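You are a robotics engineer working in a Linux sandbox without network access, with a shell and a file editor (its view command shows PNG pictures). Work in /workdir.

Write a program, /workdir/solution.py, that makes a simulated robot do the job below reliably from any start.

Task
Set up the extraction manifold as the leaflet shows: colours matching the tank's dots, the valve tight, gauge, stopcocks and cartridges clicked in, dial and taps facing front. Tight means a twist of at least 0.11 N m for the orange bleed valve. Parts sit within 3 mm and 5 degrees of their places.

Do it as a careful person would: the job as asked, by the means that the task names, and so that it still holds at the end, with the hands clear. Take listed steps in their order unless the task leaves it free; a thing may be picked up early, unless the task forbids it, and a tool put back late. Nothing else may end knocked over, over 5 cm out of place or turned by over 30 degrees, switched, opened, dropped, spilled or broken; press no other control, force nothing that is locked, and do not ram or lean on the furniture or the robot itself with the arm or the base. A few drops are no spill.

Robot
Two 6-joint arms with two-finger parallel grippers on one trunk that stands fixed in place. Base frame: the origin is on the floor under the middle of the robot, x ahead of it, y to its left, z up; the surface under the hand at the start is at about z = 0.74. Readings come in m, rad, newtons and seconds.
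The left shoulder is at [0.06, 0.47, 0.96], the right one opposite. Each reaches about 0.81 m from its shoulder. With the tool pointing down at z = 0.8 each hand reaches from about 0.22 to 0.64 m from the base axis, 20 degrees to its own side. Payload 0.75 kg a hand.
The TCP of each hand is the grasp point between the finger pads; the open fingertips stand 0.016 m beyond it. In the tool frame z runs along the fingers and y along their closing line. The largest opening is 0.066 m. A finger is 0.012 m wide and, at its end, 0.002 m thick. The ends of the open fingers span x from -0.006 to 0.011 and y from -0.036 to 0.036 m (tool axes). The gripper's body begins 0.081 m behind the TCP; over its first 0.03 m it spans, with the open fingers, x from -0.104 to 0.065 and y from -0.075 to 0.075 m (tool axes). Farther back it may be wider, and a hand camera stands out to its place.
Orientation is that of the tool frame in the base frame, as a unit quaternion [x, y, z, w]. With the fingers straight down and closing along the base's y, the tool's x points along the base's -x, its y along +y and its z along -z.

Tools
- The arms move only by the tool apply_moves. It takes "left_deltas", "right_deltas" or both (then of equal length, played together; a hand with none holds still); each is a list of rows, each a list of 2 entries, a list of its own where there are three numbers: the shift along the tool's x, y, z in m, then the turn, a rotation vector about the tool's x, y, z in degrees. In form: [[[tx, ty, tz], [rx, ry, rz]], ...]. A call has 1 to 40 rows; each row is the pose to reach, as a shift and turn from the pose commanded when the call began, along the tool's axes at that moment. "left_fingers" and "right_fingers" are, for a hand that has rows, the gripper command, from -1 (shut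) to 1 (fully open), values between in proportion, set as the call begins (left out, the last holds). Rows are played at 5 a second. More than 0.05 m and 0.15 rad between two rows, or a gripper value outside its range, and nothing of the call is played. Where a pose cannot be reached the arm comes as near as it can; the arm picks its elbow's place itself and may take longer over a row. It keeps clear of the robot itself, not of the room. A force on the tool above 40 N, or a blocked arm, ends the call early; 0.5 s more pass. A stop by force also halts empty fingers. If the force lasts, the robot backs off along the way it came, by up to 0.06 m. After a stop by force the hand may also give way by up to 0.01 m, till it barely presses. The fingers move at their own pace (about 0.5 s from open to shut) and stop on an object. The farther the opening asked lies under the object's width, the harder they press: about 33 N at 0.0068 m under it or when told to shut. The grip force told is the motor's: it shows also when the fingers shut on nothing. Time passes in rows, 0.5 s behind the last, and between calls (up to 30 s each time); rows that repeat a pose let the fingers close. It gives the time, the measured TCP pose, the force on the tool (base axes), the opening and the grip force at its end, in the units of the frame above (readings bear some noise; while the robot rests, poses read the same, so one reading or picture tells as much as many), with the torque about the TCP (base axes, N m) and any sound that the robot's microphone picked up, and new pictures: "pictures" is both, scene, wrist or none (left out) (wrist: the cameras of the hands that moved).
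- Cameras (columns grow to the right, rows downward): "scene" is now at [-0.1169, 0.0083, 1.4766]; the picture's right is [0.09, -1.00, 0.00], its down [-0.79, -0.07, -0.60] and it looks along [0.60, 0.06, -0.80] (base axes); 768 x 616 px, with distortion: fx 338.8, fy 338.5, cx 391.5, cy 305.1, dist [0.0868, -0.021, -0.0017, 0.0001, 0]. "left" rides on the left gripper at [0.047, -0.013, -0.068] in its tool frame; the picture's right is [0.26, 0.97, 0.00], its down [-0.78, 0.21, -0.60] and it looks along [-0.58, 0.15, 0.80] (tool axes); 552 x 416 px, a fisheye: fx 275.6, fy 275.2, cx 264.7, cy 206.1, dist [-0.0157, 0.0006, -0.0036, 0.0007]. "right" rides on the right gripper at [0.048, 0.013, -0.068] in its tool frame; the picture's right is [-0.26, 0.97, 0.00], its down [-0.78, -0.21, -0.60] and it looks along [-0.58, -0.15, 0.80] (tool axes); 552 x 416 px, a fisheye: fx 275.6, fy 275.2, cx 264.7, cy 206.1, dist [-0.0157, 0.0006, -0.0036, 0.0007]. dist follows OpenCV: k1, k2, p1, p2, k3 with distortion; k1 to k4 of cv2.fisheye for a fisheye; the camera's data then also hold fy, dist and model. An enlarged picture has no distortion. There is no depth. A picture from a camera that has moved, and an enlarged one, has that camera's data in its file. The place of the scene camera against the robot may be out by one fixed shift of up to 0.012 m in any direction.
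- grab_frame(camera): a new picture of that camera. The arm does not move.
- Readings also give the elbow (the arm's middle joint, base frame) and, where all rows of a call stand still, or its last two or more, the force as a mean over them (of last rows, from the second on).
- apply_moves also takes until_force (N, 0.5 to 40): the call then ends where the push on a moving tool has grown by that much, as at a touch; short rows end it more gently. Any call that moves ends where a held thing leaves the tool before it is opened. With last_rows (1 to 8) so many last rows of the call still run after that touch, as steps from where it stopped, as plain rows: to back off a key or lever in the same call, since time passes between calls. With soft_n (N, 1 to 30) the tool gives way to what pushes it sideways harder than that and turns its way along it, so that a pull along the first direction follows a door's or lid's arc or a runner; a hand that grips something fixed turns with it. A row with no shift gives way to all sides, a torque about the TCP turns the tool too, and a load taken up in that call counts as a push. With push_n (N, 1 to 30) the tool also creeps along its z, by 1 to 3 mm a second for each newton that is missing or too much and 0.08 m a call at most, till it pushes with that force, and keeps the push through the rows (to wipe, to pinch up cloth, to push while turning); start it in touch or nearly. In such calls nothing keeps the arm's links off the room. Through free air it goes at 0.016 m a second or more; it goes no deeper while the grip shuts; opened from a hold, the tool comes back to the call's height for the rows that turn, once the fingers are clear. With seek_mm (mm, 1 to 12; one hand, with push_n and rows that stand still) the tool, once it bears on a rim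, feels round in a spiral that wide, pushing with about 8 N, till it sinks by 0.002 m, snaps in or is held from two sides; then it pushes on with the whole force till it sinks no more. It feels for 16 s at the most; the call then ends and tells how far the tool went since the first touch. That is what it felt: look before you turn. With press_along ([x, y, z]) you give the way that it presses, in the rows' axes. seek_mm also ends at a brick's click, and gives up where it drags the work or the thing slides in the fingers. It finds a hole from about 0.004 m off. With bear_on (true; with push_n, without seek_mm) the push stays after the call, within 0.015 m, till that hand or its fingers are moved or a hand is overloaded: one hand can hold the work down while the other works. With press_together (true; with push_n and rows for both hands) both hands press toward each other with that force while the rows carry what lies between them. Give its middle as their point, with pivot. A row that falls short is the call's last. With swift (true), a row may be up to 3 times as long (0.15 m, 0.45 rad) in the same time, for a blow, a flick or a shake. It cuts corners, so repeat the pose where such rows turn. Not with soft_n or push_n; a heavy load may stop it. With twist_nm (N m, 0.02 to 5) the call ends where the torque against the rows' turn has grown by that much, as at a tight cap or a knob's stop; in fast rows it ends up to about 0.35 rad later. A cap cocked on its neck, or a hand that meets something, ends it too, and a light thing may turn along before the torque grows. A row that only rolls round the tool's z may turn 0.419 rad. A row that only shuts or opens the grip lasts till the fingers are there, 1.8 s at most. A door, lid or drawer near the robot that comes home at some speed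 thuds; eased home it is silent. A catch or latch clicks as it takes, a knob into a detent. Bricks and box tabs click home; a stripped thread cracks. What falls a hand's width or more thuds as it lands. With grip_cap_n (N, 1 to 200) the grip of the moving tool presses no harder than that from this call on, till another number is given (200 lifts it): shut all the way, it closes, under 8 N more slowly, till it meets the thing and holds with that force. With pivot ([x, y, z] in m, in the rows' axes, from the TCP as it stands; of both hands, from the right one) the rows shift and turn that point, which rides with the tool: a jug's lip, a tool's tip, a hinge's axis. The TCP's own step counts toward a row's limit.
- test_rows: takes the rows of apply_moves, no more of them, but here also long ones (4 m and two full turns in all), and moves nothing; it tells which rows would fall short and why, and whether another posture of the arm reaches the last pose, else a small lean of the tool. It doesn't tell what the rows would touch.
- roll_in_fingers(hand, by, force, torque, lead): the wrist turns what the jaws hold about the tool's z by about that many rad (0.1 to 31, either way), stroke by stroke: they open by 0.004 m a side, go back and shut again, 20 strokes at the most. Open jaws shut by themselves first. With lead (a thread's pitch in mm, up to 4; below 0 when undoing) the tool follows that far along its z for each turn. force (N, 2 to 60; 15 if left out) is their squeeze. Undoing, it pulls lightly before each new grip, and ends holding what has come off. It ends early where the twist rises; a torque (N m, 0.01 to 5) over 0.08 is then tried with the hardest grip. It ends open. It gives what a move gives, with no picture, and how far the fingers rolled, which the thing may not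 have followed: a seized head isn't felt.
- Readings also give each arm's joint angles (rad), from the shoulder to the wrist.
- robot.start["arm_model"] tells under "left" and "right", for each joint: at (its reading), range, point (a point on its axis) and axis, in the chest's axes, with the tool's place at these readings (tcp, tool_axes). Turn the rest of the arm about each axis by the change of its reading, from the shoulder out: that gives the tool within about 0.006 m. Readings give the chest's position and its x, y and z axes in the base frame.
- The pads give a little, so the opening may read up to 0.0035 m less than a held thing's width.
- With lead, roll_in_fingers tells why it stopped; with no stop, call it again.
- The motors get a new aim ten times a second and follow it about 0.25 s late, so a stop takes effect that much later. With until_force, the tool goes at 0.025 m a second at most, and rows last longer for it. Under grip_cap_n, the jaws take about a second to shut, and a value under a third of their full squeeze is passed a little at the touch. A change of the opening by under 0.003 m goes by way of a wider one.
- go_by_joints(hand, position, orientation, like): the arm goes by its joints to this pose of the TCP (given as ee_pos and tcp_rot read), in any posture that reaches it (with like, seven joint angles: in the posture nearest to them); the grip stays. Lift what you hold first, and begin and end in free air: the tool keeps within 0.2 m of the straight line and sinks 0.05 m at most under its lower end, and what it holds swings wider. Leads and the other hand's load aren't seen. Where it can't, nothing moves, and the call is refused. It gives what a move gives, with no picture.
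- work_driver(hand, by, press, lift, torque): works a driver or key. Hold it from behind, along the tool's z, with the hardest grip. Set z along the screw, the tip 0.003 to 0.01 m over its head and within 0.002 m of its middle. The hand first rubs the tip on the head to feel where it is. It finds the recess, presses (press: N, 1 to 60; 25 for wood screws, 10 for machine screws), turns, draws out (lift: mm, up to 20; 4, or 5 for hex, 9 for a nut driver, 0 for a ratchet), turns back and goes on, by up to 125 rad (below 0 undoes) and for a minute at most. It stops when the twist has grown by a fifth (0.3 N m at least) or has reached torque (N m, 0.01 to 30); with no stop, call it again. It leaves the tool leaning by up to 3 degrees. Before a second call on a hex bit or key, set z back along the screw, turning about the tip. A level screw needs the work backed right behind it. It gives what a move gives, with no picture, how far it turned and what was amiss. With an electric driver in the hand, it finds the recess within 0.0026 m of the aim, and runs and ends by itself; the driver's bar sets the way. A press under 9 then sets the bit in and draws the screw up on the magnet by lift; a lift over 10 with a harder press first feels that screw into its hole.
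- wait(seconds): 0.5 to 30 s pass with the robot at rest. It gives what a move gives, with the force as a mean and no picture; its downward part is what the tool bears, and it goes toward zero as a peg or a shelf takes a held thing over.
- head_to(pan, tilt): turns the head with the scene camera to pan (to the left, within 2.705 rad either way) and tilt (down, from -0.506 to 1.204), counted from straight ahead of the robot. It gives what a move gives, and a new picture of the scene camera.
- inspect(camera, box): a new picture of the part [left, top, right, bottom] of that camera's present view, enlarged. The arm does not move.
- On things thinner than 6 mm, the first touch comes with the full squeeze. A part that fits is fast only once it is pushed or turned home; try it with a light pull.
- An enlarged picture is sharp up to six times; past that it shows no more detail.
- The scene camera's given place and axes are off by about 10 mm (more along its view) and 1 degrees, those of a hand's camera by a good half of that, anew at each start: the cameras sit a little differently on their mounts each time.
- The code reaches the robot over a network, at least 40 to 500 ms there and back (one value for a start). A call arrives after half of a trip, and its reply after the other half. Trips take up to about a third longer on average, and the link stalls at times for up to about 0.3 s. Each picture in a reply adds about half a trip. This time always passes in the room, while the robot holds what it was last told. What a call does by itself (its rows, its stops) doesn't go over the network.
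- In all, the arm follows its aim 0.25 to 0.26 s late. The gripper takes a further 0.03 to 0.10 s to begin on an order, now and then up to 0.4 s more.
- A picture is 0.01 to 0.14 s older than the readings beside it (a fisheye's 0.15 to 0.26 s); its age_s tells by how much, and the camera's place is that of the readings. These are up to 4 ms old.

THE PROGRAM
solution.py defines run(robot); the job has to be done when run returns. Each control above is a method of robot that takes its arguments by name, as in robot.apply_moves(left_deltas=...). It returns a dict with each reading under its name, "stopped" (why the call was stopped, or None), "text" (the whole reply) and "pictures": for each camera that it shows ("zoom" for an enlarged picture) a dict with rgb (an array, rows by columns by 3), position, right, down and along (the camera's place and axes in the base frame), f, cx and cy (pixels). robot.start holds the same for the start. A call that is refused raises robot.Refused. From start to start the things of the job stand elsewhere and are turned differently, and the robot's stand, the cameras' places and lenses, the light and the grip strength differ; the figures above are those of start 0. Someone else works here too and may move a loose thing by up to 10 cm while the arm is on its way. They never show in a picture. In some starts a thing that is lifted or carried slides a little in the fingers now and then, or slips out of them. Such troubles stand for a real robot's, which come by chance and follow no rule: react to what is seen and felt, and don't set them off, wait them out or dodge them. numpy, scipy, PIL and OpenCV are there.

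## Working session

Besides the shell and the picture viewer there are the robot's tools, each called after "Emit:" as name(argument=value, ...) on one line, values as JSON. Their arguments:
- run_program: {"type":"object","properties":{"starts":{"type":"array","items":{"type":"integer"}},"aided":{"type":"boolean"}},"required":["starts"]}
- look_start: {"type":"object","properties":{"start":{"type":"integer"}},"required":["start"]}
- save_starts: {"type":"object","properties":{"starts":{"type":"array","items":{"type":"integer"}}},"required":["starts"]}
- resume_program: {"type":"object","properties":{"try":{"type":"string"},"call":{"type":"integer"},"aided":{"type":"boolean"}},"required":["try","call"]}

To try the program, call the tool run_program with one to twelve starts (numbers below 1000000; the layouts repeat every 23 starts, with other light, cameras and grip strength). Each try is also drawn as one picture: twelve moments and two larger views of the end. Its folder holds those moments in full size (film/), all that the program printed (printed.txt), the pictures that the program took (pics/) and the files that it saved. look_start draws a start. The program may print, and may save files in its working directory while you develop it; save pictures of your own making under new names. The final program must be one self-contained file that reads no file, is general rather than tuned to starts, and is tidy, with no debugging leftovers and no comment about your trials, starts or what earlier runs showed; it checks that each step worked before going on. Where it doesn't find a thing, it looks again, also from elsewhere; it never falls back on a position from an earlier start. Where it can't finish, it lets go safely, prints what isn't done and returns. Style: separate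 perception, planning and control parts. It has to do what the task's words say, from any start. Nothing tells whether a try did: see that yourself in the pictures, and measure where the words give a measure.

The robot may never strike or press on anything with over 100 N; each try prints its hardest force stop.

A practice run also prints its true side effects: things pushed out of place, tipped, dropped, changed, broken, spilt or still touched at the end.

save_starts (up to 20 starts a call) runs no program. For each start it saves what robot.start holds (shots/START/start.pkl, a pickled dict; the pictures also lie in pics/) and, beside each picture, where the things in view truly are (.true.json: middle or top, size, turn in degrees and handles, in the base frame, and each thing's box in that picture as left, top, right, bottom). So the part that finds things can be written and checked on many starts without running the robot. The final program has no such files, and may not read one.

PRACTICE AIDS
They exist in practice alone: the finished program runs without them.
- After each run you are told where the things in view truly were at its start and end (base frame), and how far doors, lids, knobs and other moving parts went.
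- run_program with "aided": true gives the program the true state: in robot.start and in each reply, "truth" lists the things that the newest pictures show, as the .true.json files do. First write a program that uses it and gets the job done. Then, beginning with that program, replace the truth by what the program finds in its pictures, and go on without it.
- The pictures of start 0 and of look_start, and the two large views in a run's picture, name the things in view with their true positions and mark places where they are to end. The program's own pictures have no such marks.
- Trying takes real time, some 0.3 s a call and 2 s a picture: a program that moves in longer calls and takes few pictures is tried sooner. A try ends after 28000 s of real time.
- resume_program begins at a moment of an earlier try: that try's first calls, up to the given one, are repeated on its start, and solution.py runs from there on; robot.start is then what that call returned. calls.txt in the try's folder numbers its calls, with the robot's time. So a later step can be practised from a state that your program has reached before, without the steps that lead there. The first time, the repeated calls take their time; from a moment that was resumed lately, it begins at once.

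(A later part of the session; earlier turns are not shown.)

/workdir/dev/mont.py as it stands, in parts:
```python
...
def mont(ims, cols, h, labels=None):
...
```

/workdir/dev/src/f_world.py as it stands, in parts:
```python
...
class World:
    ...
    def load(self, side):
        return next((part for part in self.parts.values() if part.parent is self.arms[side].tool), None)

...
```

```bash
cd /workdir && sed -n '/^class Kind/,$p' dev/src/c_things.py; cat dev/src/d_search.py
```

```text
class Kind:
    """A kind of loose part: how it can be held, how it can lie, and how it goes to its seat.

    A hold is a height, the width there, the headings that it allows (None: any) and a cost. A rest is a tilt and a
    spin, in degrees. The part enters its seat by its depth, and is clear of all around the seat at its rise. Where the
    hand has no room to take it all the way down, it may slide down by itself by one of its drops. What is put into
    it later nudges it away from the robot by its creep, so it is set down that much short.
    """

    HEADINGS = np.arange(0, 360, 15)
    DEPTH, SHALLOW = 5 * MM, 3 * MM

    def __init__(self, name, shape, paint, holds, rests, yaws, depth, rise, drops=(0,)):
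        self.name, self.shape, self.paint, self.yaws = name, shape, paint, np.array(yaws) * DEG
        self.round = len(yaws) == len(self.HEADINGS)
        self.rests = [rot_y(tilt * DEG) @ rot_z(spin * DEG) for tilt, spin in rests]
        self.depth, self.rise, self.drops = depth * MM, rise * MM, np.array(drops) * MM
        self.bulky = len(rests) == 1
        self.clicks = name in ('gauge', 'stopcock', 'cartridge')
        self.mistakes = np.array({'gauge': [180], 'stopcock': range(30, 331, 15)}.get(name, [])) * DEG
        self.wobble = {'gauge': 3, 'stopcock': 7, 'cartridge': 14}.get(name, 0)
        self.elbow = {'lid': (1.25, 0.95), 'rack': (1.1, 0.7)}.get(name, (0.95, 0.45))
        self.creep = 1.6 * MM * (name == 'rack')
        self.lean_to_see = (32 if name == 'valve' else 14) * DEG
        leans = np.r_[-20:21:10, 25:56:5] if self.bulky else np.r_[-130:-59:15, -50:51:10, 60:136:15]
        skin, finger = shape(RED).skin(1.5 * MM if not self.bulky else 6 * MM), finger_shape(1)
        found = []
        for height, width, headings, cost in holds:
            for lean in leans * DEG:
                fits = None
                for heading in np.array(self.HEADINGS if headings is None else headings) * DEG:
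                    R = leaning(heading, lean)
                    grasp = pose(EZ * height * MM - R @ (FINGERTIP - EZ * (self.DEPTH if abs(lean) < 1 else self.SHALLOW)), R)
                    if fits is None or not self.round:
                        fits = self.fits(apply(inv(grasp), skin), width * MM, finger)
                    if fits:
                        found.append((grasp, width * MM, cost))
        self.grasps, self.widths, self.costs = (np.array(column) for column in zip(*found))

    @staticmethod
    def fits(points, width, finger):
        """Whether the fingers can shut to the width on a part's points, and pass by those that jut out."""
        points[:, 1] = np.abs(points[:, 1]) - width / 2
        jutting = points[points[:, 1] > 3.2 * MM]
        passed = np.vstack([jutting - EY * way * MM for way in range(0, 8, 2)])
        return all(not len(some) or finger.distance(some).min() > room
                   for some, room in ((points[points[:, 1] > 0], -0.3 * MM), (passed, 1.2 * MM)))


def make_kinds():
    any_yaw, astride, upright = Kind.HEADINGS, (0, 15, 165, 180, 195, 345), (0, 0)
    kinds = [
        Kind('valve', valve_shape, ORANGE, [(24, 25.6, None, 0), (21, 25.6, None, 2)],
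             [upright, (63, 0), (90, 0), (180, 0)], any_yaw, 11, 25),
        Kind('gauge', gauge_shape, GLOSSY, [(39, 42, (0, 180), 0), (44, 20.7, (90, 270), 0.3)],
             [upright, (90, 0), (90, 180), (63, 90), (63, 270)], [0], 11, 25),
        Kind('rack', rack_shape, WHITE, [(76, 15.4, None, 0), (81, 15.4, None, 0.3)], [upright], [0, 180],
             RIM - TANK_FLOOR, 110, (0, 4)),
        Kind('tube', tube_shape, None, [(68, 16, None, 0), (55, 16, None, 0.3), (38, 16, None, 0.6)],
             [upright, (90, 0)], any_yaw, RACK_TOP - RACK_FLOOR, 105, (0, 7, 14, 21, 27)),
        Kind('lid', lid_shape, WHITE, [(36, 21.6, None, 0)], [upright], [0], LID_SKIRT, 25),
        Kind('stopcock', stopcock_shape, None,
             [(25, 12, None, 0), (27.5, 12, None, 0.4), (29, 12, None, 1), (20, 12, astride, 0.3), (16, 12, astride, 0.3)],
             [upright, (90, 108), (90, 252), (90, 54), (90, 306), (90, 0)], [0], 6.4, 22),
        Kind('cartridge', cartridge_shape, None,
             [(42, 15.4, None, 0), (58, 15.7, None, 0.2), (26, 15.4, None, 0.1), (18, 15.4, None, 0.5), (12, 15.4, None, 1)],
             [upright, (88, 0), (180, 0)], any_yaw, 7, 22)]
    return {kind.name: kind for kind in kinds}


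class Chart:
    """A view cut into cells: how much better each paint would explain a cell than the known things do."""

    def __init__(self, view, things, cell):
        self.view = view
        self.size = np.maximum(view.size // cell, 1).astype(int)
        self.cell = view.size / self.size
        self.grid = self.pixels(np.mgrid[:self.size[1], :self.size[0]][::-1].transpose(1, 2, 0))
        self.rays = view.rays(self.grid)
        self.depth, paint, owner = (each.reshape(self.size[::-1]) for each in view.cast(things, self.grid.reshape(-1, 2)))
        rgb = cv2.resize(view.image, tuple(2 * self.size if cell > 2.5 else self.size), interpolation=cv2.INTER_AREA)
        scores, light = paint_scores(rgb), rgb.max(2) + 0.01
        glare = scores[..., WHITE] * ramp(light, 0.45, 0.55) * ramp((rgb[..., 2] - rgb[..., 0]) / light, 0.07, 0.15)
        scores[..., TABLE] = np.maximum(scores[..., TABLE], glare) * ramp(light, 0.24, 0.33)
        scores[..., WHITE] -= glare
        expected = (paint[..., None] == PAINTS).astype(np.uint8)
        for k in np.flatnonzero(np.bincount(owner[paint == GREY]) > 50):
            board = (owner == k) & (paint == GREY)
            near = np.linalg.norm(view.at_height(self.grid, TABLE_TOP) - things[k].middle(), axis=2) < 0.3
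            near = cv2.resize(near.astype(np.uint8), light.shape[::-1]) > 0
            scores[near] = self.by_shade(scores[near], light[near] / np.median(cv2.resize(light, tuple(self.size))[board]))
            holders = view.camera.world[2, 3] + self.rays[..., 2] * self.depth > TABLE_TOP + BOARD + MM
            expected[board & holders, GLOSSY] = 1
        scores[..., VAGUE] = 1 - scores[..., RED:ORANGE + 1].max(2, keepdims=True)
        self.scores = cv2.resize(scores, tuple(self.size), interpolation=cv2.INTER_AREA)
        explained = np.einsum('yxp,yxp->yx', self.scores, cv2.dilate(expected, np.ones((3, 3), np.uint8)))
        rim = np.ones((2 * math.ceil(0.02 * view.f / self.cell[0]) + 1,) * 2, np.uint8)
        explained += self.scores[..., ROBOT] * cv2.dilate(expected[..., ROBOT], rim)
        self.gains = (self.scores.transpose(2, 0, 1) - np.minimum(explained, 1)) * np.isfinite(self.depth)
        self.gains[BRASS] = np.maximum(self.gains[BRASS], self.scores[..., GLOSSY] - 1)
        self.gains[GLOSSY] = 0.6 * np.maximum(self.gains[GLOSSY], self.scores[..., GREY] - 1)

    @staticmethod
    def by_shade(scores, shade):
        """Round a grey board, white and black are told by how much lighter or darker than the board they are."""
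        bright, dark = ramp(shade, 1.1, 1.28), ramp(shade, 0.88, 0.68)
        scores[:, WHITE] = np.maximum(scores[:, WHITE], bright * scores[:, GREY])
        scores[:, BLACK] = scores[:, GLOSSY] * ramp(shade, 0.62, 0.38)
        scores[:, GLOSSY] *= 0.3 + 0.7 * dark
        scores[:, GREY] *= 1 - 0.9 * np.maximum(bright, dark)
        return scores

    def pixels(self, cells):
        return (cells + 0.5) * self.cell - 0.5

    def span(self, length, point):
        """How many cells a length covers at a point."""
        return length * self.view.f / self.cell[0] / norm(point - self.view.camera.world[:3, 3])

    def table(self):
        """The pose and the half sides of the table as far as it is seen. What lies on it may cut it into patches."""
        blue = cv2.morphologyEx((self.scores[..., TABLE] > 0.6).astype(np.uint8), cv2.MORPH_OPEN, np.ones((3, 3), np.uint8))
        patches = cv2.findContours(blue, cv2.RETR_EXTERNAL, cv2.CHAIN_APPROX_SIMPLE)[0]
        least = 0.04 * max(map(cv2.contourArea, patches))
        outline = np.vstack([patch[:, 0] for patch in patches if cv2.contourArea(patch) > least])
        points = self.view.at_height(self.pixels(outline), TABLE_TOP)
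        middle, sides, turn = cv2.minAreaRect((points[:, :2] / MM).astype(np.float32))
        return pose(np.r_[np.multiply(middle, MM), TABLE_TOP], rot_z(turn * DEG)), np.divide(sides, 2)

    def spots(self, thing, allowed):
        """Pixels round which much of the thing's main paint is unexplained, the best first."""
        gain = np.maximum(self.gains[thing.paint], 0) * (self.rays[..., 2] < -0.2)
        some = gain > 0.05
        floor = self.view.at_height(self.grid[some], TABLE_TOP + thing.shape.middle[2])
        inside = allowed(floor) & allowed(self.view.at_height(self.grid[some], TABLE_TOP))
        if not inside.any():
            return []
        gain[some] *= inside
        reach = self.span(thing.shape.reach, np.median(floor[inside], axis=0))
        heat, found = cv2.GaussianBlur(gain, (0, 0), max(0.25 * reach, 0.7)), []
        least = max(0.05, 0.15 * heat.max())
        while len(found) < 10 and heat.max() > least:
            cell = cv2.minMaxLoc(heat)[3]
            cv2.circle(heat, cell, math.ceil(0.8 * reach), 0, -1)
            found.append(self.pixels(np.array(cell)))
        return found

    def rate(self, thing, place, slide=0.0):
        """How much a thing at this place, or slid by so much, explains: in all, as a share of itself; and the place."""
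        camera, shape, middle = self.view.camera.world, thing.shape, apply(place, thing.shape.middle)
        if (middle - camera[:3, 3]) @ camera[:3, 2] < 0.02:
            return 0.0, 0.0, place
        halo, steps = (math.ceil(self.span(length, middle)) for length in (2 * MM + 0.04 * shape.reach, slide))
        pixels = self.view.project(np.vstack([middle, apply(place, shape.hull)]))
        low = np.clip(np.floor(pixels.min(0) / self.cell) - halo - 1, 0, self.size).astype(int)
        high = np.clip(np.ceil(pixels.max(0) / self.cell) + halo + 1, 0, self.size).astype(int)
        if (high - low < 3).any():
            return 0.0, 0.0, place
        window = np.s_[low[1]:high[1], low[0]:high[0]]
        depth, paint = shape.cast(apply(inv(place), camera[:3, 3]), self.rays[window].reshape(-1, 3) @ place[:3, :3])
        depth, paint = depth.reshape(high[1] - low[1], -1), paint.reshape(high[1] - low[1], -1)
        body = np.isfinite(depth).astype(np.uint8)
        ring = cv2.dilate(body, np.ones((2 * halo + 3,) * 2, np.uint8)) - cv2.dilate(body, np.ones((3, 3), np.uint8))
        paint[(body == 0) | (paint == HOLE) | ((depth > self.depth[window] + 2 * MM) & (steps <= 2))] = UNKNOWN
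        first, last = np.maximum(low - steps, 0), np.minimum(high + steps, self.size)
        around = np.s_[first[1]:last[1], first[0]:last[0]]
        unhidden = self.depth[around] > norm(middle - camera[:3, 3]) - shape.reach
        unexplained = np.maximum(self.gains[thing.paint][around], 0) * unhidden
        total = -cv2.matchTemplate(unexplained, ring.astype(np.float32), cv2.TM_CCORR)
        areas = np.bincount(paint.ravel(), minlength=len(PAINTS)) * (PAINTS != UNKNOWN)
        weights = np.where(np.isin(PAINTS, list(COLOURS)) & thing.bulky, 4.0, 1.0)
        for each in np.flatnonzero(areas):
            mask = (paint == each).astype(np.float32)
            total += weights[each] * cv2.matchTemplate(self.gains[each][around] * unhidden, mask, cv2.TM_CCORR)
        _, best, _, at = cv2.minMaxLoc(total)
        moved = self.view.at_height(pixels[0] + (first + at - low) * self.cell, middle[2]) - middle
        return best, best / (areas @ weights + 10), shifted(place, moved if steps else 0)
```

```bash
cd /workdir && cat dev/x4.py; cat dev/t_expo.py; ls; ls -d tries/* 2>/dev/null | tail -15; nproc; free -g
```

```text
"""Development harness: logging, overlays, state dumps."""
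exec(open('/workdir/dev/lib.py').read())
import re,traceback
def log(*a):
    with open('log.txt','a') as f: print(*a,file=f)
class D: n=0; truth=None; shots=0; reply=None; job=None; t=0; fits=[]; views=False; t0=time.time(); known={}
def wrap_(cls,name):
    def deco(f):
        old=getattr(cls,name); setattr(cls,name,lambda *a,**k:f(old,*a,**k)); return f
    return deco
@wrap_(Link,'call')
def _(old,s,name,**kw):
    try: r=old(s,name,**kw)
    finally: D.n+=1
    D.reply=r; D.t=r.get('t',D.t)
    for h in SIDES:
        if h+'_ft_force' in r and norm(r[h+'_ft_force'])>33 and name!='inspect': log('   FORCE call',D.n,h,'%.0f'%norm(r[h+'_ft_force']),'elbow %.2f'%r[h+'_joint angles'][3])
    if r.get('truth'): D.truth=r['truth']; track(r['truth'])
    extra=[l for l in r['text'].split('\n') if re.search('heard|went since|stopped|short|amiss|rolled',l)]
    if extra: log('   call',D.n,name,extra)
    return r
def part_of(w,name):
    ws=name.split(); col={v:k for k,v in COLOURS.items()}.get(ws[0]); return w.parts.get((ws[-1],col))
def track(truth):
    for t in truth:
        p=part_of(D.job.world,t['name']) if D.job else None; o=D.known.get(t['name'])
        if o and p is not D.part and (norm(np.subtract(t['centre'],o['centre']))>4*MM or abs(t['tilt']-o['tilt'])>8) and not (p and p.seated and o.get('own')): log('   TRUTH call',D.n,t['name'],'moved',o['centre'],'->',t['centre'],'tilt',o['tilt'],t['tilt'])
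        D.known[t['name']]=dict(t,own=p is D.part)
D.part=None
def true_of(part):
    for t in D.truth or []:
        if part_of(D.job.world,t['name']) is part: return t
def err(part):
    t=true_of(part)
    if not t: return ''
    s='err %s tilt %s/%.0f'%(((part.middle()-t['centre'])/MM).round(1),t['tilt'],angle_between(part.world[:3,2],EZ)/DEG)
    if not part.kind.round and t['tilt']<20: s+=' yaw %.0f/%.1f'%(wrap((t['yaw']+90)*DEG)/DEG,math.atan2(part.world[1,0],part.world[0,0])/DEG)
    return s
@wrap_(Fit,'__init__')
def _(old,s,*a): old(s,*a); s.kept=False; D.fits.append(s)
@wrap_(Fit,'keep')
def _(old,s): old(s); s.kept=True
def sup(f,t,v):
    m=[e.matched[e.owner==e.targets.index(t)] for e in f.edges if e.view is v and t in e.targets]; m=np.concatenate(m) if m else np.zeros(0)
    return '%.0f/%d'%(100*m.sum()/max(len(m),1),len(m))
def save(s,f,name):
    for v,tg in f.sightings:
        cv2.imwrite('v%03d_%s.jpg'%(D.shots,name.replace(' ','_')),draw(v,tg,s.scenery(),f),[1,85])
        if D.views: pickle.dump(dict(truth=D.truth,scene=v.camera is s.camera,image=(v.image*255).round().clip(0,255).astype(np.uint8),f=v.f,centre=v.centre,cam=v.camera.world,things={t.name:t.world for t in s.things()},targets=[getattr(t,'name',None) for t in tg],body={h:[b.world for b in a.body] for h,a in s.arms.items()}),open('view%03d.pkl'%D.shots,'wb'))
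        D.shots+=1
@wrap_(World,'study')
def _(old,s,targets,cameras,*a,**k):
    D.fits=[]; t0=time.process_time(); before=targets[0].local.copy(); ok=old(s,targets,cameras,*a,**k)
    f=next((f for f in D.fits[::-1] if f.kept),D.fits[0]); n=D.shots; save(s,f,targets[0].name); show=list(targets)+list(k.get('besides',[]))[:1]
    log('  v%d'%n,'ok' if ok else 'FAIL','%d/%d'%(D.fits.index(f)+1,len(D.fits)),'+'.join(c[0] for c in cameras),*[t.name.split()[-1]+' '+','.join(sup(f,t,v) for v,_ in f.sightings) for t in show],*['f%.0f'%(100*np.mean([f.support(t)[0] for t in s.arms[c].fingers])) for c in cameras if c!='scene'],'s%.1f'%f.surprise(),d6(step_between(before,targets[0].local)).round(1),err(targets[0]) if isinstance(targets[0],Part) else '',*(['alt']+['%.2f'%g.support(targets[0])[0] for g in D.fits] if len(D.fits)>1 else []))
    D.fits=[]; return ok
@wrap_(World,'turn_to_match')
def _(old,s,part,fit):
    b=part.world; n=len(D.fits); old(s,part,fit)
    if len(D.fits)>n: log('  TURNED',part.name,d6(step_between(b,part.world))[5],'%.2f -> %.2f'%(fit.support(part)[0],D.fits[-1].support(part)[0]))
@wrap_(World,'study_fingers')
def _(old,s,side):
    D.fits=[]; a=s.arms[side]; b=a.camera.local.copy(); old(s,side); f=D.fits[0]; save(s,f,'fingers')
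    log('  v%d fingers'%(D.shots-1),side,*['%.2f/%d'%f.support(t) for t in a.fingers],'s%.1f'%f.surprise(),d6(step_between(b,a.camera.local)).round(1))
@wrap_(Finder,'pin')
def _(old,s,thing,view,pixel):
    D.fits=[]; ok=old(s,thing,view,pixel); w=s.world
    if D.fits and (view.camera is not w.camera or D.part or not ok):
        f=D.fits[-1]; save(w,f,'pin_'+thing.name); log('  v%d pin'%(D.shots-1),thing.name,ok,*['%.2f'%g.support(thing)[0] for g in D.fits],thing.middle().round(3),err(thing) if isinstance(thing,Part) else '')
    D.fits=[]; return ok
@wrap_(Finder,'survey')
def _(old,s):
    old(s); w=s.world; log('SURVEY call',D.n,'tank',w.tank.world[:3,3].round(3),'lost',[t.name for t in [w.tank,w.tray,w.mat,*w.parts.values()] if not t.found],'lying',[p.name for p in w.parts.values() if p.found and p.world[2,2]<.9])
def plan_log(old,s,part):
    t0=time.process_time(); l=old(s,part)
    if D.part is not part: return l
    if l is None: log('PLAN',part.name,'none'); return l
    R=l.grasp[:3,:3]; tl=lambda T:'%.0f@%.0f'%(angle_between(T[:3,2],-EZ)/DEG,math.atan2(T[1,1],T[0,1])/DEG-90)
    log('PLAN call',D.n,part.name,l.side,'final'+(' ASKEW' if l.spot.cost else '') if l.spot.final else 'to %s tilt %.0f'%(l.spot.place[:2,3].round(2),angle_between(l.spot.place[:3,2],EZ)/DEG)+(' SOCKET' if l.spot.carrier else ''),'h %.0f'%(apply(l.grasp,FINGERTIP-EZ*Kind.DEPTH)[2]/MM),'lean %.0f'%(math.atan2(-R[2,0],-R[2,2])/DEG),'pick',tl(part.world@l.grasp),'put',tl(l.spot.place@l.grasp),'gap %.1f'%((l.taking.opening-l.width)/2/MM) if l.taking else 'held','drop %.0f'%(l.spot.drop/MM) if l.spot.drop else '','%.1fs'%(time.process_time()-t0))
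    return l
wrap_(Planner,'leg')(plan_log); wrap_(Planner,'twist')(plan_log)
_lower=Fitter.lower
def lower(hand,tool_at,*a):
    n=D.n; h=_lower(hand,tool_at,*a); log('  lower %.1f calls %d'%(h/MM,D.n-n),'off',((hand.arm.tool.world-tool_at(0))[:2,3]/MM).round(1)); return h
Fitter.lower=staticmethod(lower)
@wrap_(Fitter,'bring')
def _(old,s,part,leg):
    n=D.n; f=old(s,part,leg); a=s.hands[leg.side].arm
    log('  hover call',D.n,d6(step_between(f(0)@part.local,part.world)).round(1),'inhand',d6(step_between(inv(leg.grasp),part.local)).round(1),'w %.1f'%(a.width/MM),'calls',D.n-n); return f
@wrap_(Fitter,'press_home')
def _(old,s,part,leg):
    log('PRESS_HOME call',D.n,part.name,'fast',part.fast,'misfit',(np.array(s.world.misfit(part))/[MM,MM,DEG,DEG]).round(1)); old(s,part,leg)
    log('  home',err(part))
_click=Fitter.click
def click(hand,part,tool_at,*a):
    n=D.n
    try: _click(hand,part,tool_at,*a)
    finally: log('  click calls %d'%(D.n-n),'off',((hand.arm.tool.world-tool_at(0))[:3,3]/MM).round(1))
Fitter.click=staticmethod(click)
@wrap_(Fitter,'tighten')
def _(old,s,v):
    tw=[]; f=Hand.follow
    def follow(h,path,*a,**k):
        r=f(h,path,*a,**k)
        if k.get('rest')==3: z=h.arm.tool.world[:3,2]; tw.append('%.0f'%(100*r[h.side+'_wrist_torque']@z/z[2] if 0 else 100*(r[h.side+'_wrist_torque']@z)/z[2])); D.arc=(h.side,len(path),angle_between(z,-EZ)/DEG)
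        return r
    Hand.follow=follow; D.arc=None
    try: old(s,v)
    finally: Hand.follow=f; log('  tighten call',D.n,D.arc,' '.join(tw),(true_of(v) or {}).get('centre'))
@wrap_(World,'accept')
def _(old,s,part):
    m=s.misfit(part); old(s,part); t=true_of(part); log('SEATED call',D.n,'t %.0f'%D.t,'real %.0f'%(time.time()-D.t0),part.name,'misfit %.1f %.1f %.1f %.1f'%(m[0]/MM,m[1]/MM,m[2]/DEG,m[3]/DEG),*([t['centre'],t['yaw'],t['tilt']] if t else []))
@wrap_(Job,'install')
def _(old,s,part):
    dump(s,part.name.replace(' ','_')+'.pkl'); D.part=part; old(s,part); D.part=None
D.mishaps=0; D.most=9; D.limit=4200
@wrap_(Job,'step')
def _(old,s,part):
    if D.mishaps>=D.most or time.time()-D.t0>D.limit: raise SystemError('dev abort')
    try: return old(s,part)
    except Mishap as m: D.mishaps+=1; log('MISHAP call',D.n,part.name,m,'|',' < '.join(f.name for f in traceback.extract_tb(m.__traceback__)[::-1] if f.name not in ('_','<lambda>'))[:80]); raise
@wrap_(Job,'recover')
def _(old,s,*a):
    try: return old(s,*a)
    except Mishap as m: D.mishaps+=1; log('MISHAP in recover',D.n,m,'|',' < '.join(f.name for f in traceback.extract_tb(m.__traceback__)[::-1] if f.name not in ('_','<lambda>'))[:80]); raise
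def dump(job,name):
    link=job.scout.link; robot=link.robot; link.robot=None
    try: pickle.dump((job,D.n),open(name,'wb'))
    finally: link.robot=robot
    with open('dumps.txt','a') as f: print(name,D.n,file=f)
def load(robot,name):
    job,D.n=pickle.load(open(name,'rb')); job.scout.link.robot=robot; D.job=job; D.truth=robot.start.get('truth')
    w=job.world; kinds=make_kinds(); w.tank.shape,w.tray.shape,w.mat.shape=tank_shape(),tray_shape(),mat_shape()
    for (k,c),p in w.parts.items(): p.kind=kinds[k]; p.shape=p.kind.shape(c)
    job.scout.prepare=lambda:None
    return job
def say(tag,h):
    r=D.reply; log(tag,'F',r.get(h+'_ft_force'),'w',r.get(h+'_gripper_width'),'g',r.get(h+'_grasp_force'),'tq',r.get(h+'_wrist_torque'))
def go(robot,name=None):
    j=D.job=load(robot,name) if name else Job(robot)
    if name: del j.scout.prepare; Scout.prepare=lambda s:None
    try: j.run()
    except Exception: log(traceback.format_exc())
    log('FINAL',truths('stopcock','cartridge'))
    log('END call',D.n,'t %.0f'%D.t,'real %.0f'%(time.time()-D.t0),'cpu %.0f'%time.process_time(),'undone',[p.name for p in j.world.parts.values() if not p.seated])
def auto(robot,*runs):
    """Resume with the dump whose arms stand as the robot's do."""
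    import glob
    for r in runs:
        for f in glob.glob('/workdir/runs/%s/dumps.txt'%r):
            d=f[:-9]; times={l.split()[0]:float(l.split()[1]) for l in open(d+'calls.txt') if l[:1].isdigit()}
            for l in open(f):
                name,n=l.split()
                if abs(times.get(n,-99)-robot.start['t'])<6:
                    j,_=pickle.load(open(d+name,'rb'))
                    if all(norm(a.angles-np.array(robot.start[h+'_joint angles'])[Chain.USED])<0.02 for h,a in j.world.arms.items()):
                        log('RESUME',d,name,n); return go(robot,d+name)
    log('no dump for',robot.start['t'])
def truths(*words):
    return ' | '.join('%s z%.0f y%.0f t%.0f'%(t['name'].replace('extraction ','')[:10],t['centre'][2]*1000,t['yaw'],t['tilt']) for t in D.truth or [] if any(w in t['name'] for w in words) and t['centre'][2]>0.85)
import glob,json,cv2,numpy as np,os,sys
for d in sorted(glob.glob('/workdir/runs/%s*'%sys.argv[1])):
    rows=[]
    fs=sorted(glob.glob(d+'/pics/*_zoom.png'),key=lambda f:int(os.path.basename(f).split('_')[0]))
    out=''
    for f in fs:
        j=json.load(open(f[:-3]+'json'))
        if j['position'][2]>1.3: continue
        im=cv2.imread(f,cv2.IMREAD_REDUCED_COLOR_4); out+=str(min(int((im.max(2)>250).mean()*10),9))
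    st=[ '%s %d/%.2f'%(c,np.median(im),(im.max(2)>250).mean()) for c in ('scene','left','right') for im in [cv2.imread(d+'/pics/000_%s.png'%c)] if im is not None]
    print(os.path.basename(d),st,out)
__pycache__
dev
mosaics
pics
runs
shots
solution.py
start0
2
               total        used        free      shared  buff/cache   available
Mem:               3           0           3           0           0           3
Swap:              0           0           0
```

```bash
cd /workdir && ls -d runs/050* runs/049* runs/048*; cat runs/050*83*/printed.txt | cut -c1-150 | head -50; OPENBLAS_NUM_THREADS=1 python3 dev/t_expo.py 050 | cut -c1-330; df -h /workdir | tail -1
```

```text
runs/048_start12
runs/048_start13
runs/048_start14
runs/048_start15
runs/048_start16
runs/048_start17
runs/048_start18
runs/048_start19
runs/049_start14
runs/049_start37
runs/049_start38
runs/049_start41
runs/049_start60
runs/049_start64
runs/050_start104
runs/050_start109
runs/050_start20
runs/050_start21
runs/050_start22
runs/050_start83
runs/050_start92
runs/050_start94
runs/050_start97
runs/050_start99
valve: it did not stay where it was put
green tube: it is not seen in the fingers, or its seat is not
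yellow tube: it is not seen where it was
yellow stopcock: it is not seen where it was
yellow stopcock: it did not stay where it was put
red stopcock: it is not seen where it was
red cartridge: it is not seen in the fingers, or its seat is not
yellow cartridge: it is not seen where it was
yellow cartridge: it is not seen where it was
yellow cartridge: it is not seen where it was
yellow cartridge: it is not seen where it was
green cartridge: it is not seen where it was
blue cartridge: it is not seen where it was
blue cartridge: it is not seen where it was
The manifold is set up.
050_start104 ['scene 91/0.00', 'left 124/0.01', 'right 127/0.06'] 000000000000000000000000000000020000000000000000000000010000000000000101001000011400123002021300000000000000000000000000000000000000000000
050_start109 ['scene 121/0.05', 'left 124/0.00', 'right 154/0.23'] 00000000000200000000000000000000000000100110000000000201100000000000000000000000000000000000000100000000000000000001001000000000000000000000000
050_start20 ['scene 72/0.00', 'left 141/0.03', 'right 113/0.00'] 0000000000000000001000000100000000010000000000000000000000000110020012000010000000020000000000000010000000000000
050_start21 ['scene 89/0.00', 'left 130/0.00', 'right 107/0.00'] 00000000000000000000000000000000000000000000000000000000000000000000000000010000000000000000000000000010000000000000000000000000000
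050_start22 ['scene 98/0.01', 'left 100/0.00', 'right 81/0.00'] 00000000000000000001000100000000000000000000000000000000000000000000000000001000000001000000000010000000000020000100000000000000000000000000000000000000010000000000000000000000000000000000100000010000000000000000000000000000000010000000000000000000000000000000000000
050_start83 ['scene 91/0.00', 'left 125/0.00', 'right 252/0.59'] 00043300067612078000000000001355500000647777844778765569000004569000000000078237790000003755566700000665658545668656666800544545554466700554365600644443556
050_start92 ['scene 126/0.04', 'left 194/0.41', 'right 143/0.00'] 022000111000000015112212122000000000021110000000000000004312100000011111111000005512040000000000000000000032230000022000000000000
050_start94 ['scene 115/0.02', 'left 171/0.30', 'right 86/0.01'] 001000111000000030000000124323323000000000000011111010000011110000001210000001130000001111122100000624450030144244287004100013200000322100000230021200000021132
050_start97 ['scene 104/0.00', 'left 129/0.02', 'right 119/0.00'] 000000000000000000100000000000000000000000000000000000000000000002010000010010111000200000001020000000000000001000000000010000031
050_start99 ['scene 89/0.00', 'left 122/0.02', 'right 118/0.02'] 00000000000000000000000100000000000010000000000000000000000000000000000000000000000000020320000000000000000000000000000
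/dev/vda        252G   11G   71G  13% /
```

```bash
cd /workdir && cat dev/ph dev/pv; cat dev/mont.py; cat dev/build; ls runs/050_start83/pics | grep zoom.png | wc -l; ls runs/050_start83/pics | tail -4; cat runs/050_start83/pics/$(ls runs/050_start83/pics | grep zoom.json | tail -1); grep -c . runs/050_start83/calls.txt; ls runs/*/view*.pkl 2>/dev/null | sed 's/\/view.*//' | sort | uniq -c
```

```text
#!/usr/bin/env python3
# ph RUN from to cols height : montage of hand pictures only
import sys,glob,json,os
d='/workdir/runs/%s/pics/'%sys.argv[1]; a,b=int(sys.argv[2]),int(sys.argv[3])
fs=[f for f in sorted(glob.glob(d+'*_zoom.png'),key=lambda f:int(os.path.basename(f).split('_')[0])) if a<=int(os.path.basename(f).split('_')[0])<=b and json.load(open(f[:-3]+'json'))['position'][2]<1.3]
os.system('python3 /workdir/dev/mont.py %s %s %s '%(sys.argv[6] if len(sys.argv)>6 else '/tmp/m.png',sys.argv[4],sys.argv[5])+' '.join(fs))
#!/bin/bash
# pv RUN from to cols height : montage of the program's pictures
d=/workdir/runs/$1/pics
python3 /workdir/dev/mont.py /tmp/m.png ${4:-8} ${5:-200} $(ls $d | grep png | sort -n | awk -F_ -v a=$2 -v b=$3 -v d=$d '$1+0>=a && $1+0<=b{print d"/"$0}')
#!/usr/bin/env python3
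"""mont.py out cols height files... : montage"""
import sys, cv2, numpy as np, os
def mont(ims, cols, h, labels=None):
    out=[]
    for k,im in enumerate(ims):
        s=h/im.shape[0]
        im=cv2.resize(im,None,fx=s,fy=s,interpolation=cv2.INTER_AREA if s<1 else cv2.INTER_CUBIC)
        im=np.ascontiguousarray(im)
        if labels: cv2.putText(im,labels[k],(3,14),0,0.45,(0,0,0),3); cv2.putText(im,labels[k],(3,14),0,0.45,(0,255,255),1)
        out.append(im)
    rows=[np.hstack([o[:h] if o.shape[0]>=h else np.pad(o,((0,h-o.shape[0]),(0,0),(0,0))) for o in out[i:i+cols]]) for i in range(0,len(out),cols)]
    w=max(r.shape[1] for r in rows)
    return np.vstack([np.pad(r,((0,0),(0,w-r.shape[1]),(0,0))) for r in rows])
if __name__=='__main__':
    fs=sys.argv[4:]
    cv2.imwrite(sys.argv[1],mont([cv2.imread(f) for f in fs],int(sys.argv[2]),int(sys.argv[3]),[os.path.basename(f)[:-4] for f in fs]))
#!/bin/bash
# builds the single file; "dev/build stub" installs the logging stub instead
cd /workdir
if [ "$1" = stub ]; then printf "import sys; sys.path.insert(0,'/workdir/dev')\nfrom x4 import *\ndef run(robot):\n    D.views=True; go(robot)\n" > solution.py; exit; fi
cat $(ls dev/src/*.py | LC_ALL=C sort) > ${1:-solution.py}
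python3 -m py_compile ${1:-solution.py} && wc -l ${1:-solution.py}; awk 'length>130{n++} length>m{m=length} END{print n" lines over 130, longest "m}' ${1:-solution.py}
319
993_zoom.json
993_zoom.png
994_zoom.json
994_zoom.png
{"position": [0.3479, -0.3673, 0.8746], "right": [-0.7181, 0.6822, 0.1378], "down": [0.3801, 0.2186, 0.8988], "along": [0.5829, 0.6978, -0.4163], "f": 635.4, "cx": 292.8, "cy": 614.5, "age_s": 0.218}1307
      1 runs/008_start0
      1 runs/010_start0
      1 runs/016_start0
     26 runs/017_start1
     29 runs/018_start1
      5 runs/019_start1
     87 runs/020_start1
     19 runs/020_start6
     19 runs/021_start6
    191 runs/030_start1
    180 runs/030_start3
    240 runs/030_start6
    198 runs/033_start0
    243 runs/033_start11
    198 runs/033_start2
    214 runs/033_start4
    210 runs/033_start5
    316 runs/033_start8
     34 runs/035_start0
     32 runs/036_start0
     45 runs/037_start0
    281 runs/042_start4
    730 runs/042_start8
    165 runs/043_start46
    275 runs/043_start48
    245 runs/043_start51
    215 runs/043_start54
    228 runs/043_start55
    230 runs/043_start57
    206 runs/044_start49
    156 runs/044_start53
    170 runs/044_start56
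    128 runs/044_start80
    225 runs/046_start102
    184 runs/046_start103
    189 runs/046_start70
    253 runs/046_start72
    193 runs/046_start73
    180 runs/046_start75
    187 runs/046_start76
    202 runs/046_start78
    190 runs/048_start12
    191 runs/048_start13
    235 runs/048_start14
    190 runs/048_start15
    194 runs/048_start16
    190 runs/048_start17
    242 runs/048_start18
    180 runs/048_start19
```

```bash
cd /workdir && python3 - <<'E'
import glob,json,os,cv2,numpy as np
d='runs/050_start83/pics/'
fs=sorted(glob.glob(d+'*_zoom.png'),key=lambda f:int(os.path.basename(f).split('_')[0]))
fs=[f for f in fs if json.load(open(f[:-3]+'json'))['position'][2]<1.3 and (cv2.imread(f,cv2.IMREAD_REDUCED_COLOR_4).max(2)>250).mean()>0.2]
print(len(fs))
os.system('python3 dev/mont.py /tmp/m.png 8 190 '+' '.join(fs[::2][:48]))
E
```

```text
98
```

View /tmp/m.png

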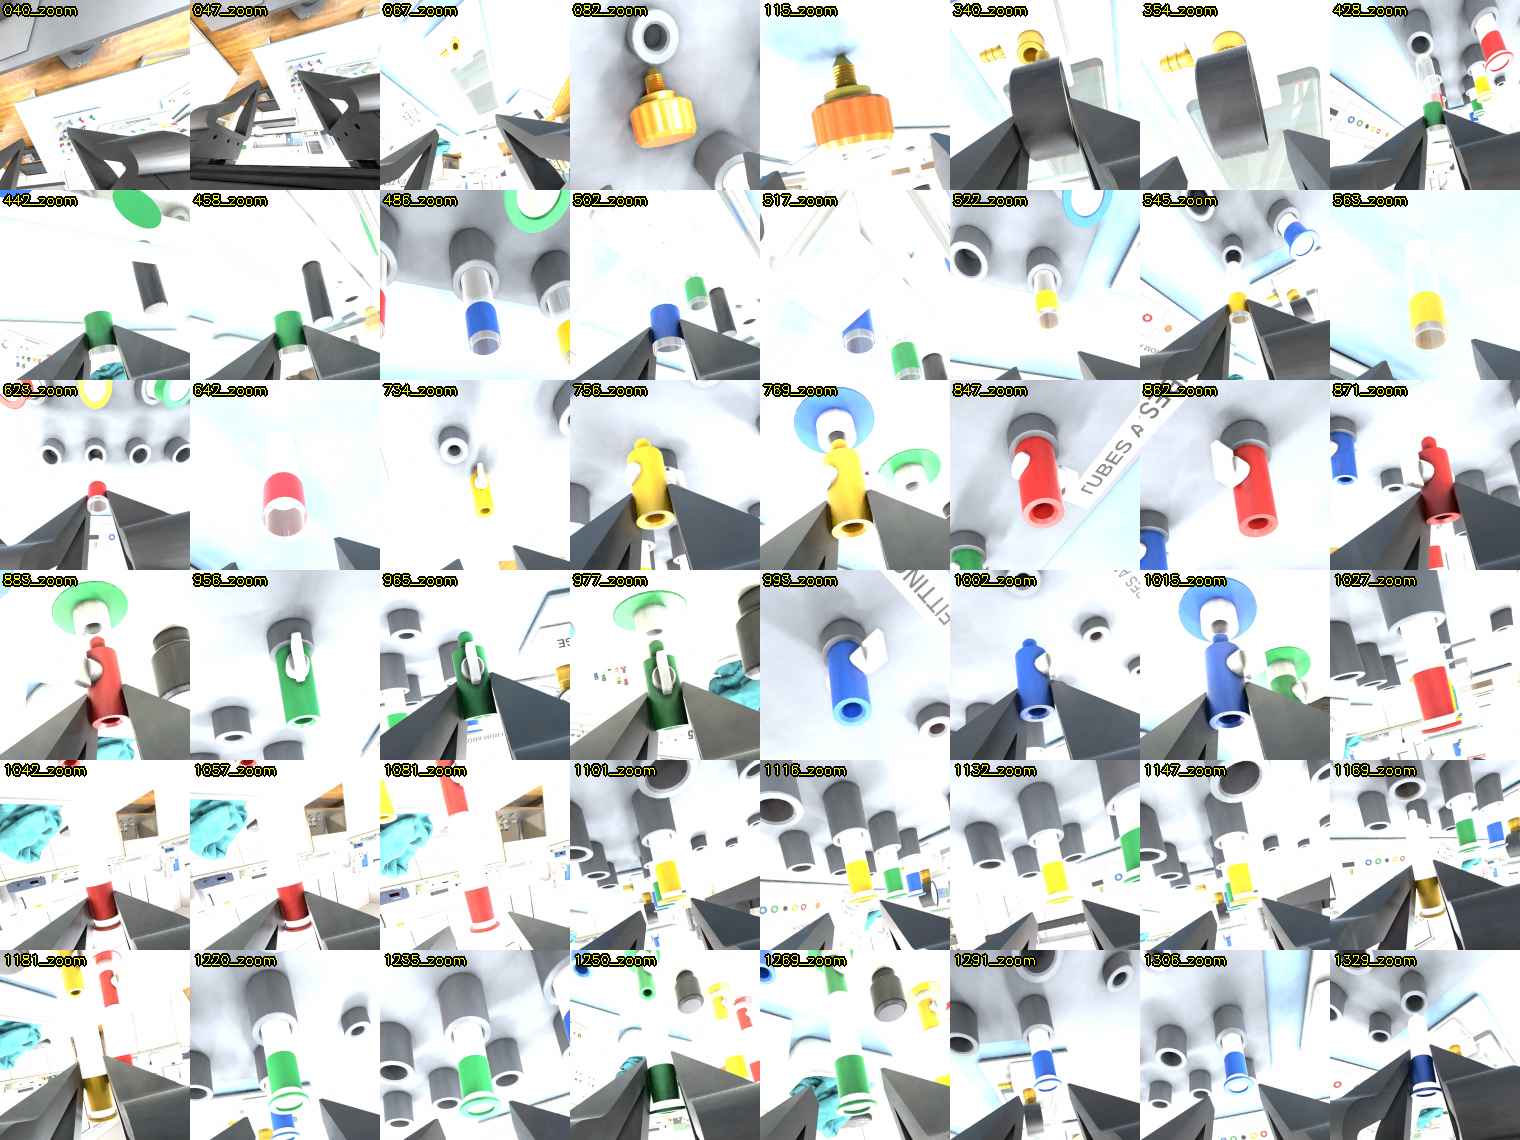

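```bash
cd /workdir && grep -h TURNED runs/04[3-8]*/log.txt | sort | uniq -c | sort -rn | head -20; cat dev/t_twist.py; cat dev/t_rack2.py | head -40; sed -n 1,40p dev/src/c_things.py; grep -n "def stopcock_shape" -A14 dev/src/c_things.py; tail -4 runs/048_start12/log.txt | cut -c1-400
```

```text
      4   TURNED yellow stopcock 180.0
      2   TURNED yellow stopcock 150.0
      2   TURNED yellow stopcock -150.0
      1   TURNED yellow stopcock 0.0 0.93 -> 0.78
      1   TURNED yellow stopcock 0.0 0.92 -> 0.81
      1   TURNED yellow stopcock 0.0 0.91 -> 0.78
      1   TURNED yellow stopcock 0.0 0.86 -> 0.68
      1   TURNED yellow stopcock -120.0
      1   TURNED red stopcock 0.0 0.89 -> 0.67
      1   TURNED red stopcock 0.0 0.89 -> 0.59
      1   TURNED red stopcock 0.0 0.65 -> 0.44
      1   TURNED green stopcock 180.0
      1   TURNED green stopcock 0.0 0.82 -> 0.57
import sys; sys.path.insert(0,'/workdir/dev')
from fake import *
def show(p,l):
    if l is None: return 'NONE'
    T=p.world@l.grasp; R=l.grasp[:3,:3]
    return '%s h%.0f %.0f@%.0f(%.0f) by%.0f g%.1f c%.1f'%(l.side[0].upper(),apply(l.grasp,FINGERTIP-EZ*Kind.DEPTH)[2]/MM,math.atan2(-R[2,0],-R[2,2])/DEG,wrap(math.atan2(T[1,1],T[0,1])-90*DEG)/DEG,wrap(math.atan2(R[1,1],R[0,1])-90*DEG)/DEG,step_between(p.world,l.spot.place)[5]/DEG,(l.taking.opening-l.width)/2/MM,l.taking.cost)
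kinds=make_kinds()
for xy in [(.585,-.04),(.585,.01),(.535,.11),(.535,-.09),(.485,.06),(.485,-.09)]:
    w=pickle.load(open('/workdir/mosaics/world4.pkl','rb'))
    for (kk,c),p in w.parts.items(): p.kind=kinds[kk]; p.shape=p.kind.shape(c); p.shunned=[]; p.popped=False
    off=np.r_[np.array(xy,float)-w.tank.world[:2,3],0]
    for t in [w.tank,w.tray,w.mat,*w.parts.values()]: t.state=shifted(t.state,off)
    pl=Planner(w); print(xy)
    for n in ('valve','gauge','rack','tube'):
        for p in w.of_kind(n): p.state=w.seat(p)
    p=w.parts['rack',None]; print('   rack',show(p,pl.twist(p)))
    for n in ('lid','stopcock'):
        for p in w.of_kind(n): p.state=w.seat(p)
    for p in w.of_kind('stopcock'):
        for yaw in (90,-90):
            p.state=w.seat(p)@pose(rotation=rot_z(yaw*DEG)); line=[]
            while abs(w.misfit(p)[3])>.01:
                l=pl.twist(p); line.append(show(p,l))
                if not l: break
                p.state=l.spot.place
            if xy[0]>.58 or 'NONE' in line: print('   ',p.name[0],yaw,' | '.join(line))
        p.state=w.seat(p)
import sys,glob,pickle,numpy as np,os
for d in sorted(glob.glob('/workdir/runs/046*')):
    out=[];last=None
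    for f in sorted(glob.glob(d+'/view*.pkl')):
        v=pickle.load(open(f,'rb')); tr={t['name']:t for t in v['truth'] or []}
        r=[t for n,t in tr.items() if 'rack' in n]; k=[t for n,t in tr.items() if 'gauge' in n or 'valve' in n]
        if r and len(k)==2:
            o=(np.array(r[0]['centre'])-(np.array(k[0]['centre'])+k[1]['centre'])/2)[:2]*1000
            if np.hypot(*o)<10 and (last is None or np.abs(o-last).max()>.2): out.append('v%s %.1f,%.1f'%(f[-7:-4],*o)); last=o
    print(os.path.basename(d),' | '.join(out))
print(list(tr))


# The things of the job. Each stands on the origin of its frame, with its front toward -x.

TABLE_TOP = 0.74
BOARD = 10 * MM
SEATS = {RED: 82, YELLOW: 41, GREEN: -41, BLUE: -82}
PORT_Y, PORT_TOP = 158, 52.2
TANK_FLOOR, RIM = 14, 112
RACK_FLOOR, RACK_TOP = 3, 40
LID_SKIRT, LID_PLATE, LID_PORT = 6.5, 16.5, 23.7
STOPCOCK_TOP = 30.8
TUBE_ROW, CARTRIDGE_ROW, FITTING_ROW, STOPCOCK_ROW = 89.5, 29.8, -29.8, -89.5
COLUMNS = (81, 27, -27, -81)


def tank_shape():
    s = Shape()
    s.box((-55.6, 55.6), (-181.7, 181.7), (0, 7.1), WHITE, TOP_EDGES)
    s.box((-44, 44), (-109, 109), (7, TANK_FLOOR), UNKNOWN, NO_EDGES)
    for k in (-1, 1):
        s.box((-18.7, 18.7), (k * 115, k * 178.6), (7, 39.6), WHITE, TOP_EDGES)
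        s.post(0, k * PORT_Y, (39.6, PORT_TOP), 8.3, BRASS, 4.6)
        s.box((k * 44.1, k * 49.8), (-114.8, 114.8), (RIM - 0.1, RIM), MINT, TOP_EDGES)
        s.box((-49.8, 49.8), (k * 109.2, k * 114.8), (RIM - 0.1, RIM), MINT, TOP_EDGES)
        s.box((k * 44, k * 50), (-115, 115), (7, RIM), GLASS)
        s.box((-50, 50), (k * 109, k * 115), (7, RIM), GLASS)
    s.rod((18, -PORT_Y, 22), (42, -PORT_Y, 22), 4, BRASS, traced=NO_EDGES)
    for colour, y in SEATS.items():
        s.rod((-50.3, y, 96), (-50.5, y, 96), 8.99, colour, traced=TOP_EDGES)
    return s.done()


def tray_shape():
    s = Shape()
    s.box((-122.2, 116.4), (-114.7, 114.7), (-6.7, 0), GREY)
    for y in COLUMNS:
        s.post(TUBE_ROW, y, (0, 27.6), 13, GREY, 8.7, TOP_EDGES)
        s.post(CARTRIDGE_ROW, y, (0, 27.5), 13, GREY, 8.6, NO_EDGES)
        s.post(STOPCOCK_ROW, y, (0, 7), 7, GREY, 3.4, NO_EDGES)
91:def stopcock_shape(colour):
92-    s = Shape()
93-    s.post(0, 0, (0, 6.8), 2.5, colour)
94-    s.post(0, 0, (6.8, STOPCOCK_TOP), 5.9, colour, 3.3)
95-    s.rod((-8.2, 0, 14.8), (6.7, 0, 14.8), 3.8, WHITE)
96-    s.box((-14.9, -8.2), (-1.3, 1.3), (9.0, 20.6), WHITE)
97-    return s.done()
98-
99-
100-def cartridge_shape(colour):
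101-    s = Shape()
102-    s.post(0, 0, (0, 9), 2.5, WHITE)
103-    s.post(0, 0, (9, 46.5), 7.7, WHITE)
104-    s.post(0, 0, (46.5, 70.8), 7.7, UNKNOWN, traced=NO_EDGES)
105-    s.post(0, 0, (46.5, 66.2), 7.8, colour)
  v189 ok 1/1 s lid 95/194 tank 99/101 stopcock 94/17 s2.6 [-0.9 -0.   0.8 -0.1  0.1 -0.1] 
SEATED call 1027 t 1416 real 2273 lid misfit 1.5 0.4 0.4 -0.0
FINAL 
END call 1027 t 1416 real 2273 cpu 258 undone []
```

```bash
cd /workdir && cat dev/lib.py | head -60; grep -n "UNKNOWN\b" dev/src/b_solid.py dev/src/a_geom.py | head; cat dev/src/e1_arm.py
```

```text
import glob,os,sys,pickle,time,json
_src=''.join(open(f).read() for f in sorted(glob.glob('/workdir/dev/src/*.py')))
_fn='/tmp/_lib_%d.py'%(__import__('zlib').crc32(_src.encode())); os.path.exists(_fn) or open(_fn,'w').write(_src)
exec(compile(_src,_fn,'exec'))
sys.path.insert(0,'/workdir/dev')
from mont import mont
np.set_printoptions(suppress=True,linewidth=170,precision=4)
def campose(p): return pose(p['position'],Rotation.from_matrix(np.array([p['right'],p['down'],p['along']]).T).as_matrix())
def rpose(r,s): return pose(r[s+'_ee_pos'],Rotation.from_quat(r[s+'_tcp_rot']).as_matrix())
def d6(v): return np.r_[v[:3]/MM,v[3:]/DEG].round(2)
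def draw(view,targets,things,fit=None,s=1,spacing=5):
    im=np.ascontiguousarray((view.image[:,:,::-1]*255).clip(0,255).astype(np.uint8))
    if s!=1: im=cv2.resize(im,None,fx=s,fy=s,interpolation=cv2.INTER_CUBIC)
    e=None
    if fit is not None:
        for x in fit.edges:
            if x.view is view: e=x
    if e is None: e=Edges(view,targets,things,spacing); ok=np.ones(len(e),bool)
    else: ok=e.matched
    px=e.pixels
    if len(e): 
        for k,t in enumerate(e.targets):
            m=e.owner==k; px[m]=view.project(apply(t.world,e.own[m]))
    for p,o in zip(px,ok):
        cv2.circle(im,tuple((((p+0.5)*s-0.5)*16).round().astype(int)),18,(255,0,255) if o else (255,255,0),-1,cv2.LINE_AA,4)
    return im
dev/src/b_solid.py:7:(UNKNOWN, RED, YELLOW, GREEN, BLUE, ORANGE, LIT_ORANGE, BRASS, WHITE, BLACK, GLOSSY, GREY, MINT, TABLE, HOLE, GLASS,
dev/src/b_solid.py:10:VAGUE = (UNKNOWN, HOLE)


# ======================================================================================
# Perception: what is where
# ======================================================================================

SIDES = {'left': 1, 'right': -1}


def camera_pose(picture):
    axes = np.column_stack([picture['right'], picture['down'], picture['along']])
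    return pose(picture['position'], Rotation.from_matrix(axes).as_matrix())


def tool_pose(reply, side):
    return pose(reply[f'{side}_ee_pos'], Rotation.from_quat(reply[f'{side}_tcp_rot']).as_matrix())


class Arm:
    """Where an arm truly is: its readings, their offsets, and a slack that changes as it moves."""

    SLACK = spread(0.8, 0.22)
    JITTER = spread(0.1, 0.04)

    def __init__(self, side, start, belief):
        self.side, self.belief = side, belief
        self.chain = Chain(start['arm_model'][side], np.array(start['chest position']))
        self.base = Frame()
        self.joints = Joints(self.chain, self.base)
        self.tool = Frame(parent=self.joints, shape=palm_shape(SIDES[side]))
        self.camera = Frame(inv(tool_pose(start, side)) @ camera_pose(start['pictures'][side]), self.tool)
        self.fingers = [Frame(parent=self.tool, shape=finger_shape(k)) for k in (-1, 1)]
        self.limbs = [Frame(parent=self.base, shape=limb_shape(300)) for _ in range(2)]
        self.body = self.fingers + [self.tool] + self.limbs
        belief.doubt(self.base, spread(3, 0.1))
        belief.doubt(self.joints, np.diag(np.array([1.0, 1.0, 1.3, 2.2, 2.2, 2.2]) * DEG) ** 2)
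        belief.doubt(self.tool, self.SLACK)
        belief.doubt(self.camera, spread((3.5, 3.5, 6), 0.6))
        self.width = WIDEST
        self.read(start)

    @property
    def angles(self):
        return self.joints.angles

    def read(self, reply):
        q = np.array(reply[f'{self.side}_joint angles'])[Chain.USED]
        reading = tool_pose(reply, self.side)
        for _ in range(2):
            T = self.chain.forward(q)
            weights = np.r_[[1 / (0.1 * MM)] * 3, [1 / (0.04 * DEG)] * 3]
            miss = np.r_[reading[:3, 3] - T[:3, 3], rotvec(reading[:3, :3] @ T[:3, :3].T)] * weights
            J = self.chain.jacobian(q) * weights[:, None]
            q = q + np.linalg.solve(J.T @ J + np.eye(6) / (0.1 * DEG) ** 2, J.T @ miss)
        travel = norm((q - self.angles) * [1, 1, 1, 0.5, 0.7, 0.3])
        if travel > 3e-4:
            keep = math.exp(-travel / 0.8)
            self.tool.state = nudged(np.eye(4), keep * step_between(np.eye(4), self.tool.state))
            self.belief.doubt(self.tool, (1 - keep ** 2) * self.SLACK + self.JITTER, keep)
        self.joints.angles, self.width = q, reply[f'{self.side}_gripper_width']
        for k, finger in zip((-1, 1), self.fingers):
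            finger.state = pose((0, k * self.width / 2, 0))
        points = self.chain.links(q + self.joints.state)[0]
        for limb, a, b in zip(self.limbs, points[1:], points[2:]):
            limb.state = pose(a, frame_along(b - a))

    def angles_for(self, T):
        """The joint readings at which the tool truly has this pose (or each of a stack of poses)."""
        return self.chain.inverse(inv(self.base.world) @ T @ inv(self.tool.local)) - self.joints.state

    def pose_at(self, q):
        return self.base.world @ self.chain.forward(q + self.joints.state) @ self.tool.local
```

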